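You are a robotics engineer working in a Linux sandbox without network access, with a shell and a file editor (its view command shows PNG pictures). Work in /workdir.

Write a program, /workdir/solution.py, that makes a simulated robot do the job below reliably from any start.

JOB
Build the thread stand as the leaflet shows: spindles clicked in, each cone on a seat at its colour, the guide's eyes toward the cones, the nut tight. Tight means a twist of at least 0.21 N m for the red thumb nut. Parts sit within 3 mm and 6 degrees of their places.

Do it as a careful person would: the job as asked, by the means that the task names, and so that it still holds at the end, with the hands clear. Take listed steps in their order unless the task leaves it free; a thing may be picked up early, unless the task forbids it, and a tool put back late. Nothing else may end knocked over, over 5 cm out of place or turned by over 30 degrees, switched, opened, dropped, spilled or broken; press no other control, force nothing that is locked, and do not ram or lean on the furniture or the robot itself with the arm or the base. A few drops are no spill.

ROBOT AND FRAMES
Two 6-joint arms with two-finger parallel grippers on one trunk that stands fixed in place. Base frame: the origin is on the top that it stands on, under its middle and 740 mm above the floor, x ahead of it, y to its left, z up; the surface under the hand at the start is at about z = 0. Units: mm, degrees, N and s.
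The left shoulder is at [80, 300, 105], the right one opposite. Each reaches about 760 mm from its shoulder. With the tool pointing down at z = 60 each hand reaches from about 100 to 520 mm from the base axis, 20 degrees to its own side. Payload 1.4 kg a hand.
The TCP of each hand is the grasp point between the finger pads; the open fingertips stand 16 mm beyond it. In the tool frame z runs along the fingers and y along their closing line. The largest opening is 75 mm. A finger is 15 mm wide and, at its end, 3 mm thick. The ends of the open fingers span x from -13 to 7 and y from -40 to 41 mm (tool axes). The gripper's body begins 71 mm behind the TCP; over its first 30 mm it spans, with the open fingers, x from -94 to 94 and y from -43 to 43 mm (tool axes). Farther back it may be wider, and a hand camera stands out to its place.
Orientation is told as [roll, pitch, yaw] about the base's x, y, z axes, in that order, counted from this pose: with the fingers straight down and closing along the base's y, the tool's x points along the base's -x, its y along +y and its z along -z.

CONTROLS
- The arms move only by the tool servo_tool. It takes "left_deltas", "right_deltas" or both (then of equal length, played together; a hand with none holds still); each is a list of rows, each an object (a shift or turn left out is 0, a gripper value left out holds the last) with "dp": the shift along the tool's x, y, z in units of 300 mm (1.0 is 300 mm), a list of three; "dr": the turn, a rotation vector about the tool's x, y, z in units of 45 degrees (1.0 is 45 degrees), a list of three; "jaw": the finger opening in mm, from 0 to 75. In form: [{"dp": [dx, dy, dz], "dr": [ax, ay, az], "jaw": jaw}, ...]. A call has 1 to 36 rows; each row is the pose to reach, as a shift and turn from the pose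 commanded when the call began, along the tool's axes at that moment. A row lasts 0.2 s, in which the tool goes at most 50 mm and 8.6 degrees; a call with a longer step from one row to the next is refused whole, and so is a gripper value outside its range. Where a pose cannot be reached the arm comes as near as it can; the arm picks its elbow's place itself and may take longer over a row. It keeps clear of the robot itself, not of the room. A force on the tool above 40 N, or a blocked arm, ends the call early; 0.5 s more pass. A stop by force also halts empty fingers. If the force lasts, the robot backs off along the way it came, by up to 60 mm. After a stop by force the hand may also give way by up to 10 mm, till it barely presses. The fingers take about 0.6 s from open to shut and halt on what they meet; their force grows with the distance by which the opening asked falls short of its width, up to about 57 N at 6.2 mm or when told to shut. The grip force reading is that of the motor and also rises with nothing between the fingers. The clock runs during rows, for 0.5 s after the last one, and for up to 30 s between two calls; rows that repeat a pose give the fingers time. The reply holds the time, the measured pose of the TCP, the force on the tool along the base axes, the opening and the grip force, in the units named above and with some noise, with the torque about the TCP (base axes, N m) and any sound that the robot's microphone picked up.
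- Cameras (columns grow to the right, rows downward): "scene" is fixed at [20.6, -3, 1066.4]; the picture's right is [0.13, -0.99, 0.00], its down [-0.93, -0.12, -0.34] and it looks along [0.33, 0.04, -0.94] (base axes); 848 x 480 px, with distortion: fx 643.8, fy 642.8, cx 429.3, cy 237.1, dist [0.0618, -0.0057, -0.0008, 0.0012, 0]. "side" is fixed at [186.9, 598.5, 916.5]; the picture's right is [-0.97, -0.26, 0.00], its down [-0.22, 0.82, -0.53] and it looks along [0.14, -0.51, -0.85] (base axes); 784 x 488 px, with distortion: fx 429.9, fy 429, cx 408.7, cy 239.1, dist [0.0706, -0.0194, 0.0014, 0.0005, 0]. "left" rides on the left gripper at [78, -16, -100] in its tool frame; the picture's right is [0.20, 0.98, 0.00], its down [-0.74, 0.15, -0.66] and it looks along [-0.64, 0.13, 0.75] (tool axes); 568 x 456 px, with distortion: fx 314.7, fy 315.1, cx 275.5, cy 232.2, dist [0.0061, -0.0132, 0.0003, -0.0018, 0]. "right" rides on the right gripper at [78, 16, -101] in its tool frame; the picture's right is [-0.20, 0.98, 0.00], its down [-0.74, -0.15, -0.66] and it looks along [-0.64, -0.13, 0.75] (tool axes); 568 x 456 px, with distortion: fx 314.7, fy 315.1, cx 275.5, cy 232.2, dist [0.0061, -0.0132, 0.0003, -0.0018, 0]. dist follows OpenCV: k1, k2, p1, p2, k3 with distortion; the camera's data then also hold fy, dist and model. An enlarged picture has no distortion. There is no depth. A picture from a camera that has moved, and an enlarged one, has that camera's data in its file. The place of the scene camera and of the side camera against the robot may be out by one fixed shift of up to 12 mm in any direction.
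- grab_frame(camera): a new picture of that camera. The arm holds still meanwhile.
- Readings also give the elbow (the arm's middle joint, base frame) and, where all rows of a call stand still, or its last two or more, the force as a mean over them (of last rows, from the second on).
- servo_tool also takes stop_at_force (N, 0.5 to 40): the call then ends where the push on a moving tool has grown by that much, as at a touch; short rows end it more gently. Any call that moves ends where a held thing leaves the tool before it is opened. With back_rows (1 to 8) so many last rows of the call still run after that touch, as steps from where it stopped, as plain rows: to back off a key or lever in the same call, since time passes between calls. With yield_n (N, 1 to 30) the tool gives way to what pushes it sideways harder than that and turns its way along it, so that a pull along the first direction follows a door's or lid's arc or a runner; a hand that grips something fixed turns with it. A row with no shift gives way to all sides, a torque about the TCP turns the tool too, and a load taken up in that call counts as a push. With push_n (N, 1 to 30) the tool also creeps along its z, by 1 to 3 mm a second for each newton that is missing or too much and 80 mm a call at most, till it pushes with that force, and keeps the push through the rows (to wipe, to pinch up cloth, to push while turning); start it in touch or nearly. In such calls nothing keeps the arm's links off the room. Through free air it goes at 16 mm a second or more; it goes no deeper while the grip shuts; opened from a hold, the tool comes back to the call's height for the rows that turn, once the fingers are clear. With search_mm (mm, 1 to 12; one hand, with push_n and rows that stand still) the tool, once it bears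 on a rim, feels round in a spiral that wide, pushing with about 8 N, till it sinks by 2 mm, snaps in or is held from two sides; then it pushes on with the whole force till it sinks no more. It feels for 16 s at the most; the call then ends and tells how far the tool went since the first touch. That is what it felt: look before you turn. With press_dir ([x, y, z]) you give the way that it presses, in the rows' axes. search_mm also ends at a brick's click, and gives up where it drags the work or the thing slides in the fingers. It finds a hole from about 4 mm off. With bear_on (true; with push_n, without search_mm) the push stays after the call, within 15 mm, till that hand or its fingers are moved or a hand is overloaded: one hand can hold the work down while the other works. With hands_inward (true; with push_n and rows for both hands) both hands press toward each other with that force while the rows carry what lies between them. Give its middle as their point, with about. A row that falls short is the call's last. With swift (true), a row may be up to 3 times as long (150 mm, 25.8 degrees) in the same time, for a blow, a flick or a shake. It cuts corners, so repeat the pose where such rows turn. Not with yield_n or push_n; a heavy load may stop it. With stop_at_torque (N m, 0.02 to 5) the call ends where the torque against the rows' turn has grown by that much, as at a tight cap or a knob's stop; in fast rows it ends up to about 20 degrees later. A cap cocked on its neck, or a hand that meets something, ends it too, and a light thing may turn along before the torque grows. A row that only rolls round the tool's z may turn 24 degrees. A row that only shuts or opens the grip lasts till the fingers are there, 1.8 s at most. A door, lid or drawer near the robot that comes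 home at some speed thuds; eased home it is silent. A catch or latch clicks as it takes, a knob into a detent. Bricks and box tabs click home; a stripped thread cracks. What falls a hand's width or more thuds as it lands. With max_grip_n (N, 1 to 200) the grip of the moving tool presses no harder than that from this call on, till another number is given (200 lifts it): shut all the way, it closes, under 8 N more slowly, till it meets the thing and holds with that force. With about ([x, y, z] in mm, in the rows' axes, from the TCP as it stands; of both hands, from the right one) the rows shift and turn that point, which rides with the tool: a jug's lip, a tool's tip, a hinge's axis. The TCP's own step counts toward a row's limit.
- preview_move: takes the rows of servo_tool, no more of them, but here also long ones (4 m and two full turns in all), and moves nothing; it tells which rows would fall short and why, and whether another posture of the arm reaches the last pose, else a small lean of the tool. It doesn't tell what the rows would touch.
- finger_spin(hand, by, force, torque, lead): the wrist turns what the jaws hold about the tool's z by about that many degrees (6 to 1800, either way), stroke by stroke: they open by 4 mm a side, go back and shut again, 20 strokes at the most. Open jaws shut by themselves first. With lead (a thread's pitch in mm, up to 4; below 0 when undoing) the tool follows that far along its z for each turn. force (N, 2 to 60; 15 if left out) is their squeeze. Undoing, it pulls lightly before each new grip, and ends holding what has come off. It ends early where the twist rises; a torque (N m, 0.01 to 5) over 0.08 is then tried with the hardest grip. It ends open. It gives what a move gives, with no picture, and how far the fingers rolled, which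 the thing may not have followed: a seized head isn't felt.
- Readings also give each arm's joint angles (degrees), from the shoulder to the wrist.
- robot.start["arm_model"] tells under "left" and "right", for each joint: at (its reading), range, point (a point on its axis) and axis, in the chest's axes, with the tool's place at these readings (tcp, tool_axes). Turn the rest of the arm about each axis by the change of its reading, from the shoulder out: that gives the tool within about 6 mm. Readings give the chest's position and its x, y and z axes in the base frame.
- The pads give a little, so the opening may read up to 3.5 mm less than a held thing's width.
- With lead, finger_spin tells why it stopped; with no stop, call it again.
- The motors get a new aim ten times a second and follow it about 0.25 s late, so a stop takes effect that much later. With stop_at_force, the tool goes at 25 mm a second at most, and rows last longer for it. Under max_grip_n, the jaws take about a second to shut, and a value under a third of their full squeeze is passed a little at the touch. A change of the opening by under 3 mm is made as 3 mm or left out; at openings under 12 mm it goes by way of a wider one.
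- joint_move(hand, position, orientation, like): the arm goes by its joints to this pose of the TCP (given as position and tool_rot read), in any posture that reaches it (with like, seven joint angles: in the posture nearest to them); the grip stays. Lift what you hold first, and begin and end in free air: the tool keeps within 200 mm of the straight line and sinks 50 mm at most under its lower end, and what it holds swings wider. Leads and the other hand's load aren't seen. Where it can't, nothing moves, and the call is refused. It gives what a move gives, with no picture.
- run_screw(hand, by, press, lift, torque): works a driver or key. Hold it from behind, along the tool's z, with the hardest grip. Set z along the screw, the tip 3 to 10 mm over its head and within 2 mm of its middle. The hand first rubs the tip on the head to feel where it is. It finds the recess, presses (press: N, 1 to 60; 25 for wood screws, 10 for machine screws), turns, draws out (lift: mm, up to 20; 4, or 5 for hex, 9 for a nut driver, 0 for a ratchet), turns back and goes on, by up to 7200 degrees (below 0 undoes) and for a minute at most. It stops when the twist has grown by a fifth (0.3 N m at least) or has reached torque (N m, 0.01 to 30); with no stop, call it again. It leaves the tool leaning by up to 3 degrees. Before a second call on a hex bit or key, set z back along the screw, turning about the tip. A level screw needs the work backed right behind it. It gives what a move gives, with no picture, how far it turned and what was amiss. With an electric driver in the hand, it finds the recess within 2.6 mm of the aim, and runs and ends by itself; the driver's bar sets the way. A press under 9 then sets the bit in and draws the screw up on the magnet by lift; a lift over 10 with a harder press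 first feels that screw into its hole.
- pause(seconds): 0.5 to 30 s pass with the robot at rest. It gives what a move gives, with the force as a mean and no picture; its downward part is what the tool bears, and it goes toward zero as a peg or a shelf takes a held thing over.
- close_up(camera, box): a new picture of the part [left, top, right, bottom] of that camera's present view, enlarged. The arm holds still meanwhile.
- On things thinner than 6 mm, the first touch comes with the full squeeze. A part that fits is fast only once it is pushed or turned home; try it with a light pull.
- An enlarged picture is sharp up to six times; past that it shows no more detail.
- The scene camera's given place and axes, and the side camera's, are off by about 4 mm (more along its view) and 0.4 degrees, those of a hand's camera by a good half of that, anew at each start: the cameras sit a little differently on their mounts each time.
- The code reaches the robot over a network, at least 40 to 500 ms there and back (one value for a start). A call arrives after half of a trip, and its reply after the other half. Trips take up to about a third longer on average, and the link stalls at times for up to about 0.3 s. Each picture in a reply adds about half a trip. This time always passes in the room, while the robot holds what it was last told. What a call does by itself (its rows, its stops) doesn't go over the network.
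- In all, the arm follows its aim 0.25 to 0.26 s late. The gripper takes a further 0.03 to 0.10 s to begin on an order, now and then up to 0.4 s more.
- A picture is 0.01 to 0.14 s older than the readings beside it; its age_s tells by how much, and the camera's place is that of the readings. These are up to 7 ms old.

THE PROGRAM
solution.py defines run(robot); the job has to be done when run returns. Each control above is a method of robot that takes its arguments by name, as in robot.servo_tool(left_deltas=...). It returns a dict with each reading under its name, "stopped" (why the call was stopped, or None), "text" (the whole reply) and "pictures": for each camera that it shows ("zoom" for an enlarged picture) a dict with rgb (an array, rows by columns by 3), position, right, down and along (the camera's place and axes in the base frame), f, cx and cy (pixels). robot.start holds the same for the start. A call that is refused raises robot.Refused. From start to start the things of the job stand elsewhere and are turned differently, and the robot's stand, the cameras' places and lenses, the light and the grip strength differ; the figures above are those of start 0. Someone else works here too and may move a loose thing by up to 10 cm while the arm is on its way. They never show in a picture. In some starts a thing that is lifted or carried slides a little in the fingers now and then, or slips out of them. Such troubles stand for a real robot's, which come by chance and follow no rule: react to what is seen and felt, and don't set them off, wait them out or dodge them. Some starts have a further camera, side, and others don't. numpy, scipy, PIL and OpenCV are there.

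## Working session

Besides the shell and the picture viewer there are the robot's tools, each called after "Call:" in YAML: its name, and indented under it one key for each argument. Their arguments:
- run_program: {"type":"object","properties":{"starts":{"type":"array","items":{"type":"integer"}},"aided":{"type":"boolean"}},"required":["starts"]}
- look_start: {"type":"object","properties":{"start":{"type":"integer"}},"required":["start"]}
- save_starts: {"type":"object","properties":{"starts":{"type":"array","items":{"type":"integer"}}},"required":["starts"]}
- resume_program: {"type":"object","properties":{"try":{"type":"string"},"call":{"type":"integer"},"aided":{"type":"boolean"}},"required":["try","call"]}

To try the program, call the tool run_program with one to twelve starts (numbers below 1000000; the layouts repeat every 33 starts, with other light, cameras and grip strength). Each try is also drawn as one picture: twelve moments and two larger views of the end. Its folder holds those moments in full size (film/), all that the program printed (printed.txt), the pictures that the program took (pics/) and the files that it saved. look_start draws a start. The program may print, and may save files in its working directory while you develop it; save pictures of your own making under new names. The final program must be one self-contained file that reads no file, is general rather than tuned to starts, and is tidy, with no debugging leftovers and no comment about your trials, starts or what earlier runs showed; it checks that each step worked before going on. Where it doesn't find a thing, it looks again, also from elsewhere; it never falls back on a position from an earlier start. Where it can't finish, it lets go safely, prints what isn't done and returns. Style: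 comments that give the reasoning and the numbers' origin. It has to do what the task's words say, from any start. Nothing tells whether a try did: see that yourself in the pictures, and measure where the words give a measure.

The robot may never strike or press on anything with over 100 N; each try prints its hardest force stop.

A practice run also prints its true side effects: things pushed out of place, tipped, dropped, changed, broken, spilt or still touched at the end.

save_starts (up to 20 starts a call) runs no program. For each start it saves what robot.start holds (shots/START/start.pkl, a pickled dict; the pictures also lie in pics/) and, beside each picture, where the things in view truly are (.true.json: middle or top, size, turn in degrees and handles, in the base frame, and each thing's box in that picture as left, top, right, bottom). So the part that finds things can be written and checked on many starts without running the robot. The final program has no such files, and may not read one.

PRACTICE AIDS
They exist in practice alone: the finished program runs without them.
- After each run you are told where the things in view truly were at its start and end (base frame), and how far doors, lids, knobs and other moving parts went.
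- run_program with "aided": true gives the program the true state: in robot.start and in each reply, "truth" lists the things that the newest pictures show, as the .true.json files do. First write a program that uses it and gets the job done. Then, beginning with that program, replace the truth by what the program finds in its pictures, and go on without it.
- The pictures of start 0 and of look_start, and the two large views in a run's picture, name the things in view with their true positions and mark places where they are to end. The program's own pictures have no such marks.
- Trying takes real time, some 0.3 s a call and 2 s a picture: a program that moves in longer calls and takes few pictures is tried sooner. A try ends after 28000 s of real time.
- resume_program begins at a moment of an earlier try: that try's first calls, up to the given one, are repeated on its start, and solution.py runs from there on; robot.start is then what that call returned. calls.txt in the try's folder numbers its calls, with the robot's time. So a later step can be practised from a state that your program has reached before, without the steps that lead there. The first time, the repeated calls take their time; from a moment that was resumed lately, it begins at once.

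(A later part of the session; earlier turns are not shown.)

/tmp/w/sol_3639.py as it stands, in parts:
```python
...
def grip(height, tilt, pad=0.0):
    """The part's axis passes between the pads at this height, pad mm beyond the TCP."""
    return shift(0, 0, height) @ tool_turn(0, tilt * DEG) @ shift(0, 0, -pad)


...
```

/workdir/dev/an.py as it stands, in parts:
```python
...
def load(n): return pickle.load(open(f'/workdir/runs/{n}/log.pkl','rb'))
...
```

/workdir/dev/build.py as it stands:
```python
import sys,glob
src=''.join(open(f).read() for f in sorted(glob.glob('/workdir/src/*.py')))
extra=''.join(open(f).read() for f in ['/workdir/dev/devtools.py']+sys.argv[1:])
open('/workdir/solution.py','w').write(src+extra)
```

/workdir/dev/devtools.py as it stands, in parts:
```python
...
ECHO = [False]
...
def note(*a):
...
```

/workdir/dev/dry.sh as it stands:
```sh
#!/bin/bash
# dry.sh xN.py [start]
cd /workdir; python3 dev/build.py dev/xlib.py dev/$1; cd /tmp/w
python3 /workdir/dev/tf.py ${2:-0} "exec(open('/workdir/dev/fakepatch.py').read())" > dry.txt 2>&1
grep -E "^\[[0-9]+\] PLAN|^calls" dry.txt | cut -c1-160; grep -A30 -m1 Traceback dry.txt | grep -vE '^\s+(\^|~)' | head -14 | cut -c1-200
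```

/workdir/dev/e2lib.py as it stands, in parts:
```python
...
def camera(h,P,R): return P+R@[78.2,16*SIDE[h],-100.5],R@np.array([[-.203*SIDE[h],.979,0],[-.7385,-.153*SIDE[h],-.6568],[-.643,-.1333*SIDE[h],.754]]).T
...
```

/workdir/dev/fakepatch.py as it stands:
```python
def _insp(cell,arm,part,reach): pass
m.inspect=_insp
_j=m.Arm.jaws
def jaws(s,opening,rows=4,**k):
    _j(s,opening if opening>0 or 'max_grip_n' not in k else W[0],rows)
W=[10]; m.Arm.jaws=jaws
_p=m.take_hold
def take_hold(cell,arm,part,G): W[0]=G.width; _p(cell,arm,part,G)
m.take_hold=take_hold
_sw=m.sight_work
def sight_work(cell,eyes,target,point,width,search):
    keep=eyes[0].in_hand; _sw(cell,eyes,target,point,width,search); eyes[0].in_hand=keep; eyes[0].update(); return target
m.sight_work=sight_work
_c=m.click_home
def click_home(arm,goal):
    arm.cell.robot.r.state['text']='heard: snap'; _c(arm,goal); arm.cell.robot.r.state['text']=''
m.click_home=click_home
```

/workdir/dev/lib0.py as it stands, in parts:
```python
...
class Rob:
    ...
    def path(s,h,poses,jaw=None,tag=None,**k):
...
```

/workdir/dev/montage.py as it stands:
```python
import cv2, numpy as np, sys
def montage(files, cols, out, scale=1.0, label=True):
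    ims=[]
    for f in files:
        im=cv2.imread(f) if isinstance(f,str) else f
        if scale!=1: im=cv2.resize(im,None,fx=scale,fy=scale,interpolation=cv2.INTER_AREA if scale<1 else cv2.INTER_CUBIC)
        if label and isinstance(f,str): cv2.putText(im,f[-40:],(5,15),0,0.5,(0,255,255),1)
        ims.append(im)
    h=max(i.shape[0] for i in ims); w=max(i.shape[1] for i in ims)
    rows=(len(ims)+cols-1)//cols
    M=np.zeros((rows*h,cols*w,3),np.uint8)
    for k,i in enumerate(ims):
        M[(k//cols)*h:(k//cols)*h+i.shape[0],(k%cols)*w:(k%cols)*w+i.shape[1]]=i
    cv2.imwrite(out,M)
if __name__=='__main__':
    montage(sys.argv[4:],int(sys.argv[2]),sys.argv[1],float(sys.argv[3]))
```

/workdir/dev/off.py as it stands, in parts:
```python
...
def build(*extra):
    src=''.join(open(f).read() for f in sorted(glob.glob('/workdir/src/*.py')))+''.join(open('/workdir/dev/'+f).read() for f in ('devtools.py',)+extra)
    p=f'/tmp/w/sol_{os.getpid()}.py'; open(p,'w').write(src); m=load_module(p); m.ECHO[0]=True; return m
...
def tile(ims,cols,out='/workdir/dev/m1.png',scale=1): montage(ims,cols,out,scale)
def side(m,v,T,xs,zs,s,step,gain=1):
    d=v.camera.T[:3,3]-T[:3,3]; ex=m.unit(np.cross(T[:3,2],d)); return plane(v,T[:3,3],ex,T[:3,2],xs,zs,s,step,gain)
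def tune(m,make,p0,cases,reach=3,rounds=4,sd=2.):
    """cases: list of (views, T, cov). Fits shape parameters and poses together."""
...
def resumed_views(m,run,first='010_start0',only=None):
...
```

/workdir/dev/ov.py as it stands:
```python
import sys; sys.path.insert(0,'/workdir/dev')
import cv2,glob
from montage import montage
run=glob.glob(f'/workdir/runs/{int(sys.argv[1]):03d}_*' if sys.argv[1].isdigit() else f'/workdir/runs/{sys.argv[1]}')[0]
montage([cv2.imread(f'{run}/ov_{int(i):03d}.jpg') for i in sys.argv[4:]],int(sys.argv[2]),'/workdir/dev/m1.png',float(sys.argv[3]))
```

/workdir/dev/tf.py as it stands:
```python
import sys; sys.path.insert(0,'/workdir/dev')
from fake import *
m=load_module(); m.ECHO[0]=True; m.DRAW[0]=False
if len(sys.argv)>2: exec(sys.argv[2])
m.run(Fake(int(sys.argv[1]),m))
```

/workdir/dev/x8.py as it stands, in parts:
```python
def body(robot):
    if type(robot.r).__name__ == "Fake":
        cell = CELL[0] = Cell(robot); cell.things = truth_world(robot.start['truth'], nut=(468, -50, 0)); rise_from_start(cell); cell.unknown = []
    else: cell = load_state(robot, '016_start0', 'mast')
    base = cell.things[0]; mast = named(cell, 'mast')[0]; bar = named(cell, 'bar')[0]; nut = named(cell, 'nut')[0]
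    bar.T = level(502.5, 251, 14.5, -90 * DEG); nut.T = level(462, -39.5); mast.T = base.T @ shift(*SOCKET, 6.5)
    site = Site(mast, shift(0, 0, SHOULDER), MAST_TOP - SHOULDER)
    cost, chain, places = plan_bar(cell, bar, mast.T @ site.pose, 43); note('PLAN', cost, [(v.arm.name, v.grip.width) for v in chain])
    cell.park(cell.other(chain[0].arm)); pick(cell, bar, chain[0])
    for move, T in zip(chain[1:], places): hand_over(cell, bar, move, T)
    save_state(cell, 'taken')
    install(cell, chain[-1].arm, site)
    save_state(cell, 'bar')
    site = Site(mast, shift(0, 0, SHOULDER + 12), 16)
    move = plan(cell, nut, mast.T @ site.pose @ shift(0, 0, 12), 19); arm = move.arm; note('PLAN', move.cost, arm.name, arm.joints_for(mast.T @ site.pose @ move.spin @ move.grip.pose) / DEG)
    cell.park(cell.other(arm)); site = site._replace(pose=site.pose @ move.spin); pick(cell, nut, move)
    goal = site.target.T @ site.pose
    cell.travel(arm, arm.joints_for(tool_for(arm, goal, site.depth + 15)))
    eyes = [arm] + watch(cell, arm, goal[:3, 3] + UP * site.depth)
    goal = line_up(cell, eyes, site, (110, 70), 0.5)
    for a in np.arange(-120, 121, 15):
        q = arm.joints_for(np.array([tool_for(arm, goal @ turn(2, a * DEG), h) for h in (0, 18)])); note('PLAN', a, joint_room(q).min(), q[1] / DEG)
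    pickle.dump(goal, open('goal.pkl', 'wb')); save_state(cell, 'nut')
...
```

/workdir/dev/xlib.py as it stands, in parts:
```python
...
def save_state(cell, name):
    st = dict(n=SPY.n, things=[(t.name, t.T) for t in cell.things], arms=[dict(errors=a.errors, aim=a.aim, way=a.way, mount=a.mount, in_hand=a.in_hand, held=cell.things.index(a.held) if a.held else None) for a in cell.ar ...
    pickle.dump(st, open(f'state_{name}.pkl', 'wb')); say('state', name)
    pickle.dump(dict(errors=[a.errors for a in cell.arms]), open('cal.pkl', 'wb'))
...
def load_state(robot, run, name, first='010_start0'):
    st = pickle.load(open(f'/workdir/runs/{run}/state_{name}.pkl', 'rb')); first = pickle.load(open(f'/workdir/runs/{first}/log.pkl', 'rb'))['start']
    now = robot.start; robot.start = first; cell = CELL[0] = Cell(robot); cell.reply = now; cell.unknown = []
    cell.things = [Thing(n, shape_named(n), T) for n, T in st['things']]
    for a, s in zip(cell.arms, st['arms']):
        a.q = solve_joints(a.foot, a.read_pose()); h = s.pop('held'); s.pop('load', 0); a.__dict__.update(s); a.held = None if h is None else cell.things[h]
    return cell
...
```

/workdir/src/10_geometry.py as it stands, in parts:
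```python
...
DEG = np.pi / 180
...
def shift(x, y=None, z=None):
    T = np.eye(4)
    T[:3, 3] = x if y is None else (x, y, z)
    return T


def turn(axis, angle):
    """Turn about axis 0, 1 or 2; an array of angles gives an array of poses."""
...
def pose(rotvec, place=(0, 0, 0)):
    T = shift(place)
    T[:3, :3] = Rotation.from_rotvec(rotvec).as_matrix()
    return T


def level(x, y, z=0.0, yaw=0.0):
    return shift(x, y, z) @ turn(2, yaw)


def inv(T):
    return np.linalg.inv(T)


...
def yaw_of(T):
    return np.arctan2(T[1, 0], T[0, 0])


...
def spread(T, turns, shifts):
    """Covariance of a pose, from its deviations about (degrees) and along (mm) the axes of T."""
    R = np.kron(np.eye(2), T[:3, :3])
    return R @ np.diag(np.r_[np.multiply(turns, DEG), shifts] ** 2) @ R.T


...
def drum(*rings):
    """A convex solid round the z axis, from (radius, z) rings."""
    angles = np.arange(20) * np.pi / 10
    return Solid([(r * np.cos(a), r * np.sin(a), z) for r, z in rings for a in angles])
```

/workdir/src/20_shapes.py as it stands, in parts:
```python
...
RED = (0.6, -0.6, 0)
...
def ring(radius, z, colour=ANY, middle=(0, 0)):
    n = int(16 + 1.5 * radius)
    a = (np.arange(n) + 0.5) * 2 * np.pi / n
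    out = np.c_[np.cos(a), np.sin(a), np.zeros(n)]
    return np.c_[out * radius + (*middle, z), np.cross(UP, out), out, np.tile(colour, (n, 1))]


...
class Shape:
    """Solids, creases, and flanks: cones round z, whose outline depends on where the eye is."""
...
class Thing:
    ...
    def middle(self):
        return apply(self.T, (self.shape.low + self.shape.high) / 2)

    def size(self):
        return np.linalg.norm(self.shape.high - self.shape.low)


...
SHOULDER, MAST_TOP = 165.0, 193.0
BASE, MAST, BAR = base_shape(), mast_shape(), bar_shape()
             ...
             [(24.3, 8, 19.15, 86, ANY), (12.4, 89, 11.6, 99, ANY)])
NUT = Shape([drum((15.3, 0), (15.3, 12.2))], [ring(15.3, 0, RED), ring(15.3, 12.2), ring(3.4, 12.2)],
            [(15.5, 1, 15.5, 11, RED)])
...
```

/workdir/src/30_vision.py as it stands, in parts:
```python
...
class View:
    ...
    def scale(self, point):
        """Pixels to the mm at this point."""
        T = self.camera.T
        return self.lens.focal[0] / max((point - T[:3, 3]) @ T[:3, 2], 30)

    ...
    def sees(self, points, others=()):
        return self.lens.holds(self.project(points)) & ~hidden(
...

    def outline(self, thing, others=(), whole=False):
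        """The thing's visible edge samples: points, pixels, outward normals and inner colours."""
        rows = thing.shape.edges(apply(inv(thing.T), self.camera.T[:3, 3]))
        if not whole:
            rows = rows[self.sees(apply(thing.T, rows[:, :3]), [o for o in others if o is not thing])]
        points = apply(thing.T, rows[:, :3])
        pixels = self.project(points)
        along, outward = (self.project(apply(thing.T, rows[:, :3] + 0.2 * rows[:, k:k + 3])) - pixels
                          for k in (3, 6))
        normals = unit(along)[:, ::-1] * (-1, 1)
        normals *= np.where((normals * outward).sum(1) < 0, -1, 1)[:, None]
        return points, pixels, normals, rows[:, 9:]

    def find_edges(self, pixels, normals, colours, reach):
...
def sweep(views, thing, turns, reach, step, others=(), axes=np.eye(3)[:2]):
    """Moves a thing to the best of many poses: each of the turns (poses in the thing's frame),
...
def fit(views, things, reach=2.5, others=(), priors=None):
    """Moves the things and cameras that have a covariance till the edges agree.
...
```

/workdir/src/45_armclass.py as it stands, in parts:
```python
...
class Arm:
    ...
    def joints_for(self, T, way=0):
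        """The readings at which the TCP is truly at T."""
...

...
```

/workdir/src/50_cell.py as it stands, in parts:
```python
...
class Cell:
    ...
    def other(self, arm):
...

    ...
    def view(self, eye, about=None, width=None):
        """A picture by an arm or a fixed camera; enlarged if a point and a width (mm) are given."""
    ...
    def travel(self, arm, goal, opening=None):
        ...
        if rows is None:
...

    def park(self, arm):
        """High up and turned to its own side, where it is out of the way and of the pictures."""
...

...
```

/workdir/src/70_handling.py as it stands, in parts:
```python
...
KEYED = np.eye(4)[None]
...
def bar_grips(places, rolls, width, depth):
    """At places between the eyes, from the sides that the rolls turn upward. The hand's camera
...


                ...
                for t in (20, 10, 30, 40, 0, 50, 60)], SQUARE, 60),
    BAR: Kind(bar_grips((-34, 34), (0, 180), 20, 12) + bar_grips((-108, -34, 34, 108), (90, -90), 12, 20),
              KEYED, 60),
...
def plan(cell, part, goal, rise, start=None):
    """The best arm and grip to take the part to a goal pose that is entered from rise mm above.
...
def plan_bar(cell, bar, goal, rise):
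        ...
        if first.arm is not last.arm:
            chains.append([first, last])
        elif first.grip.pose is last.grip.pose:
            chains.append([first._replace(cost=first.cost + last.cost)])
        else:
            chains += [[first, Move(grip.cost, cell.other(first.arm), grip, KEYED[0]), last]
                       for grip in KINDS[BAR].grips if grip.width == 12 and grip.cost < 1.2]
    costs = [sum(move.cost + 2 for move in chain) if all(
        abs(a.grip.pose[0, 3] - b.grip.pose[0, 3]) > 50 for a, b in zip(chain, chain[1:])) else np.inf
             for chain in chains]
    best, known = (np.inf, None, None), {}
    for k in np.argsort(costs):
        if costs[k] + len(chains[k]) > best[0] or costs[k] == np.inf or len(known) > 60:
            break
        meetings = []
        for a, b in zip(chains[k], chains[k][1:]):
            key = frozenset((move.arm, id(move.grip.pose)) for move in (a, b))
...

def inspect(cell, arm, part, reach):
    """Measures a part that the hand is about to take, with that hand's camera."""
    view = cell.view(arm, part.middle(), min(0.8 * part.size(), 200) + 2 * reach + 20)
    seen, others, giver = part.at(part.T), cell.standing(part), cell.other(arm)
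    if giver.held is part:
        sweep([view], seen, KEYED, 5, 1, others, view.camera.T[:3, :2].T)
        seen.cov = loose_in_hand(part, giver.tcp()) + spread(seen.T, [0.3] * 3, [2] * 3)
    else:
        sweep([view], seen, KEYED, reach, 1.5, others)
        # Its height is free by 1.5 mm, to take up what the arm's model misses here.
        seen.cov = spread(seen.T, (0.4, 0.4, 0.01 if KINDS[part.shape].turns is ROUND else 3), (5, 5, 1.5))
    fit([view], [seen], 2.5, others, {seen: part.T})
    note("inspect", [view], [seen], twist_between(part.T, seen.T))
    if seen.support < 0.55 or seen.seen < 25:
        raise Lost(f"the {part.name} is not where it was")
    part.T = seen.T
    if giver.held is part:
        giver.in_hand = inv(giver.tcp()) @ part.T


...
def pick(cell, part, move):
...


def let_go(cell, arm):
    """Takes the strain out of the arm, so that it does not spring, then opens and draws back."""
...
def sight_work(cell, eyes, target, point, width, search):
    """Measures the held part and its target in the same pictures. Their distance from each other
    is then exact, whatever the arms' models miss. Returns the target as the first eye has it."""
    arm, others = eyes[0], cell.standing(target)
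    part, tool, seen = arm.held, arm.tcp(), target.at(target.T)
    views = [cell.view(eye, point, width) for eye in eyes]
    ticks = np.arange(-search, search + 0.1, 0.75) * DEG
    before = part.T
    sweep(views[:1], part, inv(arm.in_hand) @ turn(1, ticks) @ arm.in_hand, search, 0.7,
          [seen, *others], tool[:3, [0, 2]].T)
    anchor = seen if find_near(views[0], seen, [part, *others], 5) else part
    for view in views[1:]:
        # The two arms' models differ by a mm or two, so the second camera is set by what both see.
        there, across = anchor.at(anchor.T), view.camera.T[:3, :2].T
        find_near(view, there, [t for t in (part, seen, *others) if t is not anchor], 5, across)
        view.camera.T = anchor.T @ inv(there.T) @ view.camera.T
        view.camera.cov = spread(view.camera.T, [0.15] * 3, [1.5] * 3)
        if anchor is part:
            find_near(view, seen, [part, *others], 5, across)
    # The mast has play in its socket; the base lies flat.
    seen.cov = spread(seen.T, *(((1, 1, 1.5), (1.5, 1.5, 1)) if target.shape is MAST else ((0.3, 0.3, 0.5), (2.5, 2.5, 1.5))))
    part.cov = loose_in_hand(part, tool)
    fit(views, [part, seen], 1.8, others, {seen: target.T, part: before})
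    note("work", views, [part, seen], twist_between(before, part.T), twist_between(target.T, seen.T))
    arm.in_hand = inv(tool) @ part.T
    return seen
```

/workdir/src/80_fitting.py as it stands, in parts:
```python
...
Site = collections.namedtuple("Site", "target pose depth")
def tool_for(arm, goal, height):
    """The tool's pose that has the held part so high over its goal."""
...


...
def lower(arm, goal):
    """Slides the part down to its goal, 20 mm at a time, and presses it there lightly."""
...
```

```bash
cd /workdir; cat >> src/80_fitting.py <<'EOF'


def set_down(cell, arm, goal):
    """Stands the held part on the table."""
    part = arm.held
    cell.travel(arm, arm.joints_for(tool_for(arm, goal, 25)))
    lower(arm, goal)
    let_go(cell, arm)
    part.T = level(*part.T[:2, 3], 0, yaw_of(part.T))
EOF
python3 - <<'EOF'
p='/workdir/dev/x8.py'; s=open(p).read()
s=s.replace("    site = Site(mast, shift(0, 0, SHOULDER), MAST","""    spot = level(300, -300 if type(robot.r).__name__ != "Fake" else -150) if 0 else level(350, -290 if type(robot.r).__name__ != "Fake" else -480)
    move = plan(cell, nut, spot, 30); note('PLAN', move.cost, move.arm.name); cell.park(cell.other(move.arm)); pick(cell, nut, move); set_down(cell, move.arm, spot @ move.spin); save_state(cell, 'staged')
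    site = Site(mast, shift(0, 0, SHOULDER), MAST""")
open(p,'w').write(s)
EOF
python3 -c "
import pickle,numpy as np
np.set_printoptions(precision=1,suppress=True)
for n,T in pickle.load(open('/workdir/runs/016_start0/state_mast.pkl','rb'))['things']: print(n,T[:3,3])"
```

```text
base [359.8   2.    0. ]
seat [334.4 145.5  21. ]
teal cone [334.4 145.5  25. ]
seat [336.1  73.5  21. ]
pink cone [336.1  73.5  25. ]
seat [ 232. -405.    0.]
yellow cone [191.  31.   0.]
seat [ 435. -250.    0.]
purple cone [332. 385.   0.]
seat [ 328. -360.    0.]
black cone [240. 336.   0.]
mast [399.7   2.9   6. ]
bar [501. 250.  14.]
spindle [334.4 145.5   6.5]
spindle [336.1  73.5   6.5]
spindle [337.8   1.5   6.5]
spindle [ 485. -331.    9.]
spindle [ 485. -373.    9.]
rack [ 485. -310.    0.]
leaflet [566.  83.   0.]
nut [468. -50.   0.]
```

```bash
cd /workdir; python3 - <<'EOF'
import re
p='/workdir/dev/x8.py'; s=open(p).read()
s=re.sub(r"    spot = .*\n","""    spot = level(290, -250) if type(robot.r).__name__ != "Fake" else level(350, -490)\n""",s)
open(p,'w').write(s)
EOF
dev/dry.sh x8.py
```

```text
[6] PLAN 2.27 right
[24] PLAN 8.90 [('left', 20), ('right', 12)]
[83] PLAN 0.28 right [41.36 21.47 62.71 62.49 -2.46 -3.94]
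[114] PLAN -120 -99.00 [nan nan nan nan nan nan]
[114] PLAN -105 -99.00 [nan nan nan nan nan nan]
[114] PLAN -90 -99.00 [nan nan nan nan nan nan]
[114] PLAN -75 -99.00 [nan nan nan nan nan nan]
[114] PLAN -60 -99.00 [nan nan nan nan nan nan]
[114] PLAN -45 4.43 [46.97 33.27 38.05 83.57 22.66 41.15]
[114] PLAN -30 14.13 [45.37 27.13 48.72 73.87 15.24 25.42]
[114] PLAN -15 18.94 [43.44 24.22 53.58 69.06  6.63 10.56]
[114] PLAN 0 19.81 [41.37 23.71 54.43 68.19 -2.48 -3.92]
[114] PLAN 15 16.85 [ 39.35  25.48  51.49  71.15 -11.4  -18.54]
[114] PLAN 30 9.61 [ 37.57  29.93  43.92  78.39 -19.45 -33.83]
[114] PLAN 45 -4.67 [ 36.2   39.7   26.25  92.67 -25.97 -50.14]
[114] PLAN 60 -99.00 [nan nan nan nan nan nan]
[114] PLAN 75 -99.00 [nan nan nan nan nan nan]
[114] PLAN 90 -99.00 [nan nan nan nan nan nan]
[114] PLAN 105 -99.00 [nan nan nan nan nan nan]
[114] PLAN 120 -99.00 [nan nan nan nan nan nan]
calls 114 clock 176 real 8 cpu 8
```

Call:
resume_program:
  try: "016_start0"
  call: 306

```text
start 0: the program ran to its end; ended at 686 s after 32 calls; force stops 0; side effects: cone guide is still touched; picture: runs/017_start0/film.png
truly, at the start (base frame, mm): thread stand base middle [357.0, 2.0, 20.0], turned -89.0 degrees; grey cone seat middle [178.0, -227.0, 17.0], turned 94.0 degrees; teal thread cone middle [331.0, 472.0, 50.0], turned -114.0 degrees; grey cone seat middle [260.0, -235.0, 17.0], turned -137.0 degrees; pink thread cone middle [358.0, 299.0, 50.0], turned -67.0 degrees; grey cone seat middle [232.0, -405.0, 17.0], turned 169.0 degrees; yellow thread cone middle [191.0, 31.0, 50.0], turned 11.0 degrees; grey cone seat middle [435.0, -250.0, 17.0], turned 90.0 degrees; purple thread cone middle [332.0, 385.0, 50.0], turned 79.0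 degrees; grey cone seat middle [328.0, -360.0, 17.0], turned 111.0 degrees; black thread cone middle [240.0, 336.0, 50.0], turned -149.0 degrees; square mast middle [485.0, -415.0, 104.0], turned -90.0 degrees; thread guide bar middle [487.0, 250.0, 20.0], turned -90.0 degrees; steel spindle middle [485.0, -205.0, 57.0], turned 90.0 degrees; steel spindle middle [485.0, -247.0, 57.0], turned 90.0 degrees; steel spindle middle [485.0, -289.0, 57.0], turned 90.0 degrees
truly, at the end (base frame, mm): thread stand base middle [357.0, 2.0, 20.0], turned -89.0 degrees; grey cone seat middle [331.0, 146.0, 38.0], turned 137.0 degrees; teal thread cone middle [330.0, 146.0, 75.0], turned -179.0 degrees; grey cone seat middle [333.0, 73.0, 38.0], turned -74.0 degrees; pink thread cone middle [333.0, 74.0, 75.0], turned -131.0 degrees; grey cone seat middle [232.0, -405.0, 17.0], turned 169.0 degrees; yellow thread cone middle [191.0, 31.0, 50.0], turned 11.0 degrees; grey cone seat middle [435.0, -250.0, 17.0], turned 90.0 degrees; purple thread cone middle [332.0, 385.0, 50.0], turned 79.0 degrees; grey cone seat middle [328.0, -360.0, 17.0], turned 111.0 degrees; black thread cone middle [240.0, 336.0, 50.0], turned -149.0 degrees; square mast middle [397.0, 2.0, 103.0], turned -89.0 degrees; thread guide bar middle [268.0, -92.0, 219.0], turned -84.0 degrees; steel spindle middle [332.0, 145.0, 55.0], turned 151.0 degrees; steel spindle middle [335.0, 1.0, 55.0], turned 121.0 degrees; steel spindle middle [485.0, -331.0, 57.0], turned 90.0 degrees
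Traceback (most recent call last):
  File "solution.py", line 1546, in dev_run
    try: body(SPY)
         ~~~~^^^^^
  File "solution.py", line 1593, in body
    for move, T in zip(chain[1:], places): hand_over(cell, bar, move, T)
                                           ~~~~~~~~~^^^^^^^^^^^^^^^^^^^^
  File "solution.py", line 1330, in hand_over
    take_hold(cell, move.arm, part, move.grip)
    ~~~~~~~~~^^^^^^^^^^^^^^^^^^^^^^^^^^^^^^^^^
  File "solution.py", line 1289, in take_hold
    inspect(cell, arm, part, 12)
    ~~~~~~~^^^^^^^^^^^^^^^^^^^^^
  File "solution.py", line 1276, in inspect
    raise Lost(f"the {part.name} is not where it was")
<run_path>.Lost: the bar is not where it was

calls 32 clock 686 real 55 cpu 6
```

```bash
cd /workdir; grep -v "^  " runs/017_start0/notes.txt | cut -c1-190 | head -40; python3 dev/ov.py 17 3 0.75 1 2 3 4 5
```

```text
[0] PLAN 3.24 right
[3] inspect <nut [462.8 -39.8   2.7] lean 0.0 yaw 0.0 sup 0.88/84> rot[-0.02 -0.02 -0.  ] mm[ 0.79 -0.33  2.75] ov_001.jpg
[5] inspect <nut [462.3 -39.5   3.6] lean 0.1 yaw 0.0 sup 0.86/82> rot[-0.   -0.03  0.  ] mm[-0.44  0.34  0.82] ov_002.jpg
[8] at grip rot[ 0.12 -0.15 -0.  ] mm[0.31 0.54 0.74]
[9] shut 26.9 35.6 rot[ 0.03  0.23 -0.06] mm[-1.03  0.33  0.07]
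[10] lifted 26.9 [-1.1  0.1 -3.6]
[12] lower [-0.79 -1.55  5.28] [ 0.7 -0.5  2.2]
[13] lower [2.18 0.62 4.1 ] [-0.6 -2.2  6.9]
[14] down rot[-0.11 -0.34  0.16] mm[1.98 0.48 4.24] [-0.3 -0.7  3.1]
[17] state staged
[17] PLAN 9.07 [('left', 20), ('right', 12)]
[21] inspect <bar [502.7 248.9  13.3] lean 0.1 yaw -89.9 sup 0.84/205> rot[ 0.05 -0.12  0.09] mm[ 0.18 -2.13 -1.22] ov_003.jpg
[23] inspect <bar [502.8 249.5  13.9] lean 0.7 yaw -89.9 sup 0.83/195> rot[ 0.39 -0.41 -0.01] mm[0.14 0.63 0.66] ov_004.jpg
[24] at grip rot[-0.07  0.25  0.3 ] mm[-0.18  0.8  -2.75]
[25] shut 19.2 56.2 rot[0.08 0.26 0.2 ] mm[-0.26  0.5  -2.75]
[26] lifted 19.2 [-5.5  1.  -2.6]
[32] inspect <bar [285.7 -94.3 215.1] lean 23.7 yaw -84.5 sup 0.26/60> rot[ 0.45  0.09 -0.05] mm[ 2.34 -1.88 -2.02] ov_005.jpg
[32] Traceback (most recent call last):
<run_path>.Lost: the bar is not where it was
```

View /workdir/dev/m1.png

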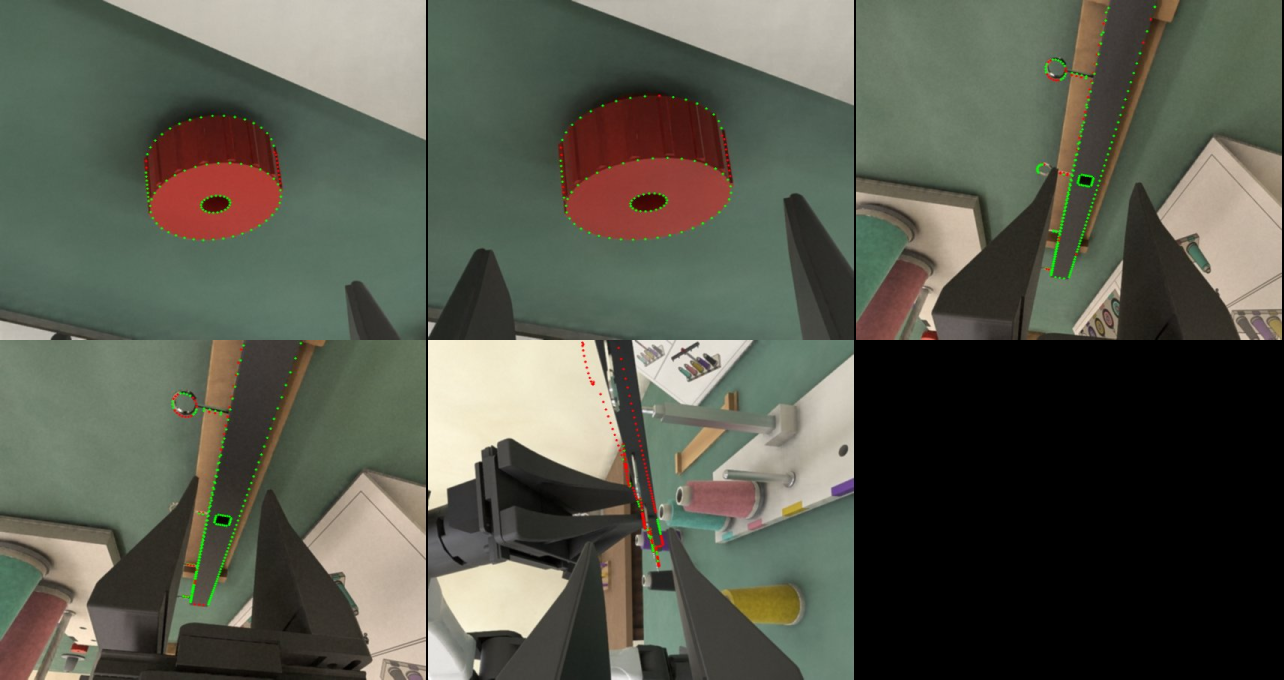

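```bash
cd /workdir; python3 - <<'EOF'
import cv2,glob
f=sorted(glob.glob('runs/017_start0/pics/*zoom*.png'))[-1]; print(f)
a=cv2.imread(f); b=cv2.imread('runs/017_start0/ov_005.jpg')
import numpy as np
c=lambda i: cv2.resize(i[0:340,150:380],None,fx=2.6,fy=2.6,interpolation=cv2.INTER_CUBIC)
cv2.imwrite('dev/m1.png',np.hstack([c((255*(a/255.)**.7).astype(np.uint8)),c(b)]))
EOF
```

```text
runs/017_start0/pics/388_zoom.png
```

View /workdir/dev/m1.png

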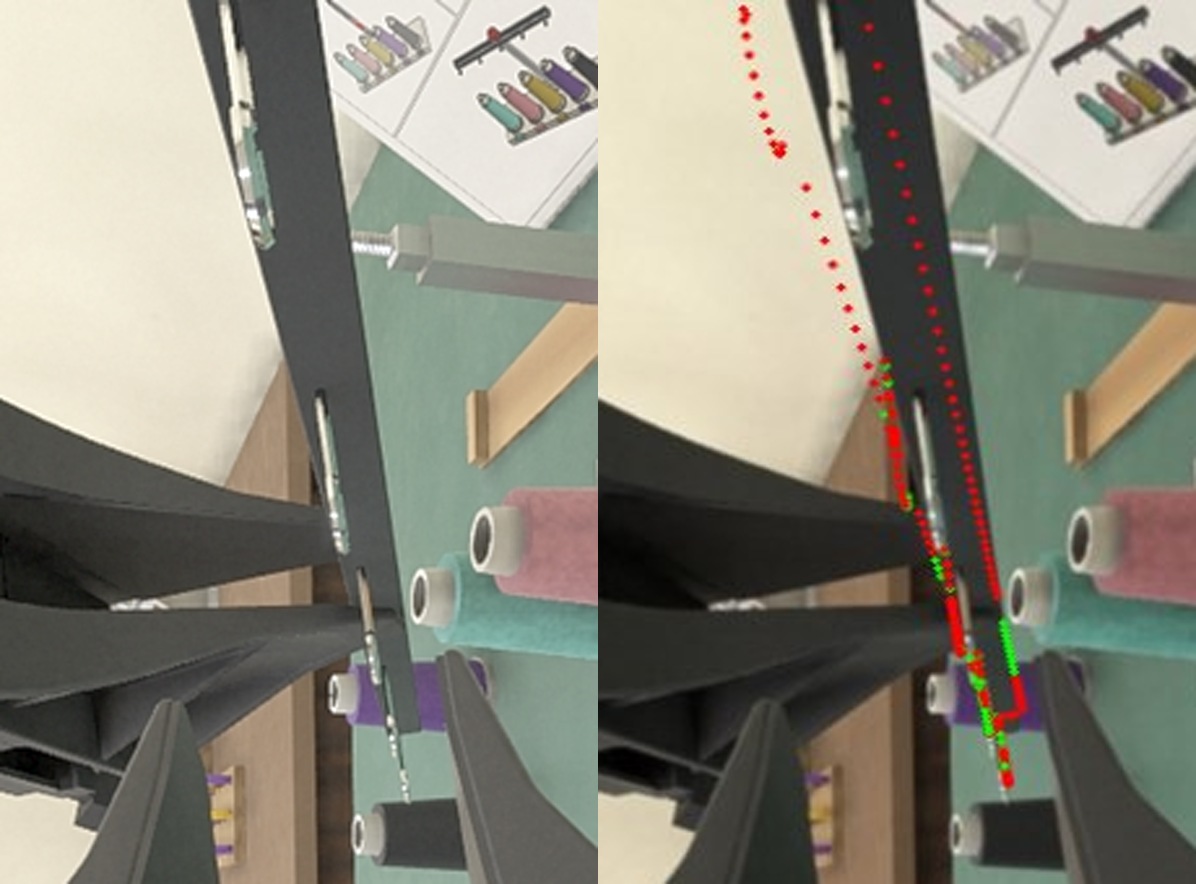

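```bash
cd /workdir; cat > /tmp/w/q.py <<'EOF'
import sys; sys.path.insert(0,'/workdir/dev')
from off import *
m=build('xlib.py'); m.ECHO[0]=False
c,V=resumed_views(m,'017_start0'); c2,V2=resumed_views(m,'015_start0')
print(list(V),list(V2))
T=m.level(462.3,-39.5)
vs=[v for v in [*V.values(),*V2.values()] if v.sees(T[:3,3][None]+(0,0,12))[0] and v.scale(T[:3,3])>3.5]
print([(round(v.scale(T[:3,3]),1),v.camera.name) for v in vs])
def make(r0,r1,h,rh,rf): return m.Shape([m.drum((r0,0),(r1,h))],[m.ring(r0,0,m.RED),m.ring(r1,h),m.ring(rh,h)],[(rf,1,rf,11,m.RED)])
cov=m.spread(T,(.1,.1,.01),(3,3,.8))
p,Ts=tune(m,make,(15.3,15.3,12.2,3.4,15.3),[([v],T,cov) for v in vs],1.5)
print([t[:3,3] for t in Ts])
tile([side(m,v,t,(-22,22),(-12,26),10,2,.7) for v,t in zip(vs,Ts)],3)
EOF
python3 /tmp/w/q.py
```

```text
[3, 5, 21, 23, 32] [2, 4, 6, 8, 10, 11, 13, 14, 16, 17, 21, 22, 24, 25, 27, 28, 30, 32, 34]
[(np.float64(5.6), 'right'), (np.float64(7.0), 'right'), (np.float64(7.9), 'right'), (np.float64(7.8), 'right')]
params [15.34 15.32 12.3   3.41 15.87] +- [0.05 0.04 0.08 0.02 0.05]
[array([463.  , -39.57,  -1.56]), array([462.58, -39.2 ,  -0.18]), array([462.24, -39.18,   1.21]), array([460.88, -40.17,  -0.08])]
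```

View /workdir/dev/m1.png

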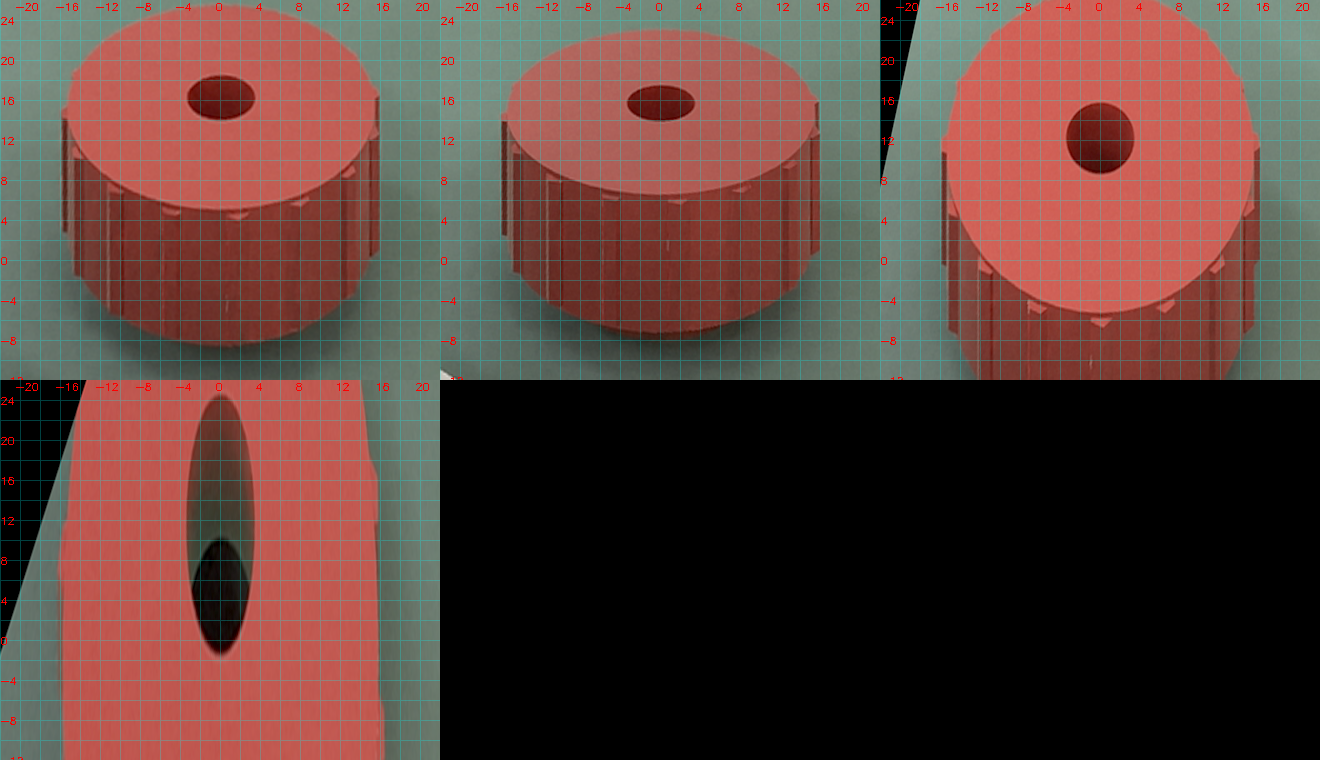

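```bash
cd /workdir; python3 - <<'EOF'
p='src/20_shapes.py'; s=open(p).read()
a=s.index('NUT = Shape'); b=s.index('RACK = ')
s=s[:a]+'NUT = Shape([drum((15.3, 0), (15.3, 12.2))], [ring(15.3, 0, RED), ring(15.3, 12.2), ring(3.4, 12.2)])\n'+s[b:]
open(p,'w').write(s)
p='src/30_vision.py'; s=open(p).read()
s=s.replace('''        normals *= np.where((normals * outward).sum(1) < 0, -1, 1)[:, None]
        return points, pixels, normals, rows[:, 9:]
''','''        breadth = (normals * outward).sum(1) / (0.2 * self.scale(thing.middle()))
        # A face that is seen edge-on does not show its colour.
        keep = whole | (np.abs(breadth) > 0.18) | ~rows[:, 9:].any(1)
        return points[keep], pixels[keep], (normals * np.sign(breadth + 1e-9)[:, None])[keep], rows[keep, 9:]
''')
open(p,'w').write(s)
p='src/70_handling.py'; s=open(p).read()
s=s.replace("bar_grips((-34, 34), (0, 180), 20, 12)","bar_grips((-20, 20), (0, 180), 20, 12)").replace("b.grip.pose[0, 3]) > 50","b.grip.pose[0, 3]) > 40")
s=s.replace('''def inspect(cell''','''def swings(arm, degrees):
    """Turns of the held part about the fingers' closing line, up to so many degrees either way."""
    step = min(200 / arm.held.size(), 2)
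    ticks = np.arange(-(degrees // step), degrees // step + 1) * step
    return inv(arm.in_hand) @ turn(1, ticks * DEG) @ arm.in_hand


def inspect(cell''')
s=s.replace("sweep([view], seen, KEYED, 5, 1, others, view.camera.T[:3, :2].T)","sweep([view], seen, swings(giver, reach), 4, 1, others, view.camera.T[:3, :2].T)")
s=s.replace("fit([view], [seen], 2.5, others, {seen: part.T})","fit([view], [seen], 2.5, others, {seen: seen.T if giver.held is part else part.T})")
s=s.replace('''    ticks = np.arange(-search, search + 0.1, 0.75) * DEG
''','').replace("inv(arm.in_hand) @ turn(1, ticks) @ arm.in_hand, search, 0.7,","swings(arm, search), search, 0.7,")
open(p,'w').write(s)
p='dev/x8.py'; s=open(p).read()
s=s.replace("else: cell = load_state(robot, '016_start0', 'mast')","else: cell = load_state(robot, '017_start0', 'staged')")
s=s.replace("nut.T = level(462, -39.5); ","")
import re
s=re.sub(r"    move = plan\(cell, nut, spot.*\n","    nut.T = spot\n",s)
open(p,'w').write(s)
EOF
dev/dry.sh x8.py | head -3; sed -n 1,3p runs/017_start0/calls.txt; tail -18 runs/017_start0/calls.txt | cut -c1-100
```

```text
[6] PLAN 8.44 [('left', 20), ('right', 12)]
[62] PLAN 0.28 right [41.36 21.47 62.71 62.49 -2.46 -3.94]
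[92] PLAN -120 -99.00 [nan nan nan nan nan nan]
1 0.9 s joint_move
2 4.1 s servo_tool
3 7.3 s servo_tool
321 642.0 s servo_tool
322 643.8 s servo_tool
323 645.8 s servo_tool
324 653.2 s servo_tool
325 657.2 s servo_tool
326 659.8 s servo_tool
327 660.0 s close_up
328 662.2 s servo_tool
329 662.5 s close_up
330 664.5 s servo_tool
331 666.7 s servo_tool
332 669.5 s servo_tool
333 673.6 s servo_tool
334 676.0 s servo_tool
335 680.2 s servo_tool
336 684.4 s servo_tool
337 685.5 s servo_tool
338 685.8 s close_up
```

Call:
resume_program:
  try: "017_start0"
  call: 323

```text
start 0: the program ran to its end; ended at 797 s after 78 calls; force stops 0; side effects: cone nut is still touched; picture: runs/018_start0/film.png
truly, at the start (base frame, mm): thread stand base middle [357.0, 2.0, 20.0], turned -89.0 degrees; grey cone seat middle [178.0, -227.0, 17.0], turned 94.0 degrees; teal thread cone middle [331.0, 472.0, 50.0], turned -114.0 degrees; grey cone seat middle [260.0, -235.0, 17.0], turned -137.0 degrees; pink thread cone middle [358.0, 299.0, 50.0], turned -67.0 degrees; grey cone seat middle [232.0, -405.0, 17.0], turned 169.0 degrees; yellow thread cone middle [191.0, 31.0, 50.0], turned 11.0 degrees; grey cone seat middle [435.0, -250.0, 17.0], turned 90.0 degrees; purple thread cone middle [332.0, 385.0, 50.0], turned 79.0 degrees; grey cone seat middle [328.0, -360.0, 17.0], turned 111.0 degrees; black thread cone middle [240.0, 336.0, 50.0], turned -149.0 degrees; square mast middle [485.0, -415.0, 104.0], turned -90.0 degrees; thread guide bar middle [487.0, 250.0, 20.0], turned -90.0 degrees; steel spindle middle [485.0, -205.0, 57.0], turned 90.0 degrees; steel spindle middle [485.0, -247.0, 57.0], turned 90.0 degrees; steel spindle middle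 [485.0, -289.0, 57.0], turned 90.0 degrees
truly, at the end (base frame, mm): thread stand base middle [357.0, 2.0, 20.0], turned -89.0 degrees; grey cone seat middle [331.0, 146.0, 38.0], turned 137.0 degrees; teal thread cone middle [330.0, 146.0, 75.0], turned -179.0 degrees; grey cone seat middle [333.0, 73.0, 38.0], turned -74.0 degrees; pink thread cone middle [333.0, 74.0, 75.0], turned -131.0 degrees; grey cone seat middle [232.0, -405.0, 17.0], turned 169.0 degrees; yellow thread cone middle [191.0, 31.0, 50.0], turned 11.0 degrees; purple thread cone middle [332.0, 385.0, 50.0], turned 79.0 degrees; grey cone seat middle [328.0, -360.0, 17.0], turned 111.0 degrees; square mast middle [397.0, 3.0, 103.0], turned -89.0 degrees; thread guide bar middle [384.0, 2.0, 177.0], turned -88.0 degrees; steel spindle middle [335.0, 1.0, 55.0], turned 121.0 degrees; steel spindle middle [485.0, -373.0, 57.0], turned 90.0 degrees; red thumb nut middle [397.0, 3.0, 205.0], turned 84.0 degrees; leaflet middle [660.0, 76.0, 133.0], turned -94.0 degrees
calls 78 clock 796 real 153 cpu 11
```

```bash
cd /workdir; grep -v "^  " runs/018_start0/notes.txt | cut -c1-260 | head -48; python3 dev/ov.py 18 2 0.6 4 5 6 8 11 12
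```

```text
[0] PLAN 8.20 [('left', 20), ('right', 12)]
[4] inspect <bar [502.4 251.6  15.9] lean 0.3 yaw -90.0 sup 0.82/208> rot[ 0.12 -0.23  0.04] mm[-0.14  0.64  1.44] ov_001.jpg
[6] inspect <bar [502.6 252.2  15.9] lean 0.4 yaw -90.0 sup 0.77/179> rot[ 0.05 -0.15 -0.05] mm[0.28 0.55 0.01] ov_002.jpg
[10] at grip rot[ 0.08 -0.03 -0.08] mm[-0.03 -0.24  0.7 ]
[11] shut 19.2 57.3 rot[ 0.07 -0.26 -0.08] mm[ 0.38 -0.25  0.62]
[12] lifted 19.2 [-6.5  0.8 -2.2]
[16] inspect <bar [413.8  62.3 316.3] lean 45.1 yaw -81.4 sup 0.81/126> rot[-0.17  0.93 -0.75] mm[-0.81 -1.22 -3.41] ov_003.jpg
[18] inspect <bar [413.3  61.3 316.4] lean 43.8 yaw -80.5 sup 0.87/136> rot[-0.8   1.82 -0.29] mm[-0.22 -0.77 -0.01] ov_004.jpg
[19] at grip rot[-0.07 -0.12  0.26] mm[-0.18 -0.06 -1.71]
[20] shut 11.5 57.2 rot[-0.06  0.    0.15] mm[-0.19  1.07 -0.82]
[25] state taken
[30] work <bar [400.3   0.7 203.7] lean 1.8 yaw -90.5 sup 0.58/179> <mast [399.6   3.9   6.3] lean 0.3 yaw -88.9 sup 0.89/124> rot[-0.3  -0.76 -1.59] mm[-0.1  -0.52  0.29] rot[ 0.19 -0.19 -0.19] mm[-0.16  0.93 -0.23] ov_005.jpg
[35] lined up rot[-0.36  0.56 -0.13] mm[-0.04  0.19 -2.83]
[37] work <bar [398.3   3.7 200.5] lean 0.6 yaw -88.5 sup 0.54/123> <mast [399.6   3.    6.7] lean 0.3 yaw -88.7 sup 0.86/75> rot[-0.05  0.23  0.55] mm[-0.69  0.15  0.11] rot[-0.17 -0.29 -0.04] mm[-0.15  0.09  0.2 ] ov_006.jpg
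[42] lined up rot[-0.68  0.74 -0.03] mm[ 0.01 -0.66 -5.66]
[43] enter [ -0.24  -0.69 -16.98] [ 0.2 -1.   1. ]
[45] enter [  0.38  -0.87 -10.56] [ 0.5 -0.5  2.7]
[46] down rot[-0.43 -0.18  0.26] mm[-0.69 -0.3  -1.11] [-0.8  1.1  2.6]
[50] after <bar [399.7   2.9 171.5] lean 0.0 yaw -88.7 sup 0.54/123> ov_007.jpg
[51] after <bar [399.7   2.9 171.5] lean 0.0 yaw -88.7 sup 0.54/123> ov_008.jpg
[53] state bar
[53] PLAN 0.28 left [-40.72  21.62  63.7   62.79   2.07   2.83]
[58] inspect <nut [ 291.9 -252.     3.2] lean 0.1 yaw 0.0 sup 0.94/74> rot[-0.09 -0.05  0.  ] mm[ 1.87 -1.95  3.17] ov_009.jpg
[60] inspect <nut [ 291.7 -251.4    3.7] lean 0.1 yaw -0.0 sup 0.95/75> rot[-0.    0.03 -0.  ] mm[-0.18  0.52  0.51] ov_010.jpg
[64] at grip rot[-0.04  0.35 -0.17] mm[ 0.45 -0.59 -2.15]
[65] shut 28.7 36.4 rot[ 0.01  0.38 -0.13] mm[ 0.4  -0.43 -2.41]
[66] lifted 28.7 [-2.4  5.7 -0.7]
[72] work <nut [399.4   3.4 213.4] lean 0.7 yaw 16.0 sup 0.93/79> <mast [400.1   2.6   5.8] lean 0.1 yaw -88.6 sup 0.95/88> rot[ 0.34  0.17 -0.05] mm[-1.01  1.2   1.06] rot[0.1  0.08 0.12] mm[ 0.35 -0.29 -0.72] ov_011.jpg
[76] lined up rot[0.06 0.48 0.18] mm[-0.36 -0.11 -1.99]
[78] work <nut [400.3   2.1 200.7] lean 0.4 yaw 16.6 sup 0.87/74> <mast [399.9   2.8   6.4] lean 0.4 yaw -88.7 sup 0.82/23> rot[ 0.06 -0.22 -0.07] mm[ 0.3  -0.12 -0.12] rot[ 0.29  0.25 -0.02] mm[ 0.19 -0.16 -0.12] ov_012.jpg
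[78] lined up rot[-0.07  0.1   0.25] mm[-0.43  0.22 -2.7 ]
[78] PLAN -120 -99.00 [nan nan nan nan nan nan]
[78] PLAN -105 -99.00 [nan nan nan nan nan nan]
[78] PLAN -90 -99.00 [nan nan nan nan nan nan]
[78] PLAN -75 -99.00 [nan nan nan nan nan nan]
[78] PLAN -60 -99.00 [nan nan nan nan nan nan]
[78] PLAN -45 -2.52 [-35.61  39.05  30.5   90.52  25.72  48.65]
[78] PLAN -30 10.48 [-36.98  30.34  46.08  77.52  19.14  32.45]
[78] PLAN -15 17.24 [-38.71  26.19  53.1   70.76  11.11  17.24]
[78] PLAN 0 19.86 [-40.68  24.61  55.71  68.14   2.27   2.64]
[78] PLAN 15 18.72 [-42.68  25.27  54.6   69.28  -6.71 -11.84]
[78] PLAN 30 13.66 [-44.54  28.29  49.51  74.34 -15.14 -26.75]
[78] PLAN 45 3.73 [-46.08  34.6   38.53  84.27 -22.36 -42.51]
[78] PLAN 60 -99.00 [nan nan nan nan nan nan]
[78] PLAN 75 -99.00 [nan nan nan nan nan nan]
[78] PLAN 90 -99.00 [nan nan nan nan nan nan]
[78] PLAN 105 -99.00 [nan nan nan nan nan nan]
[78] PLAN 120 -99.00 [nan nan nan nan nan nan]
```

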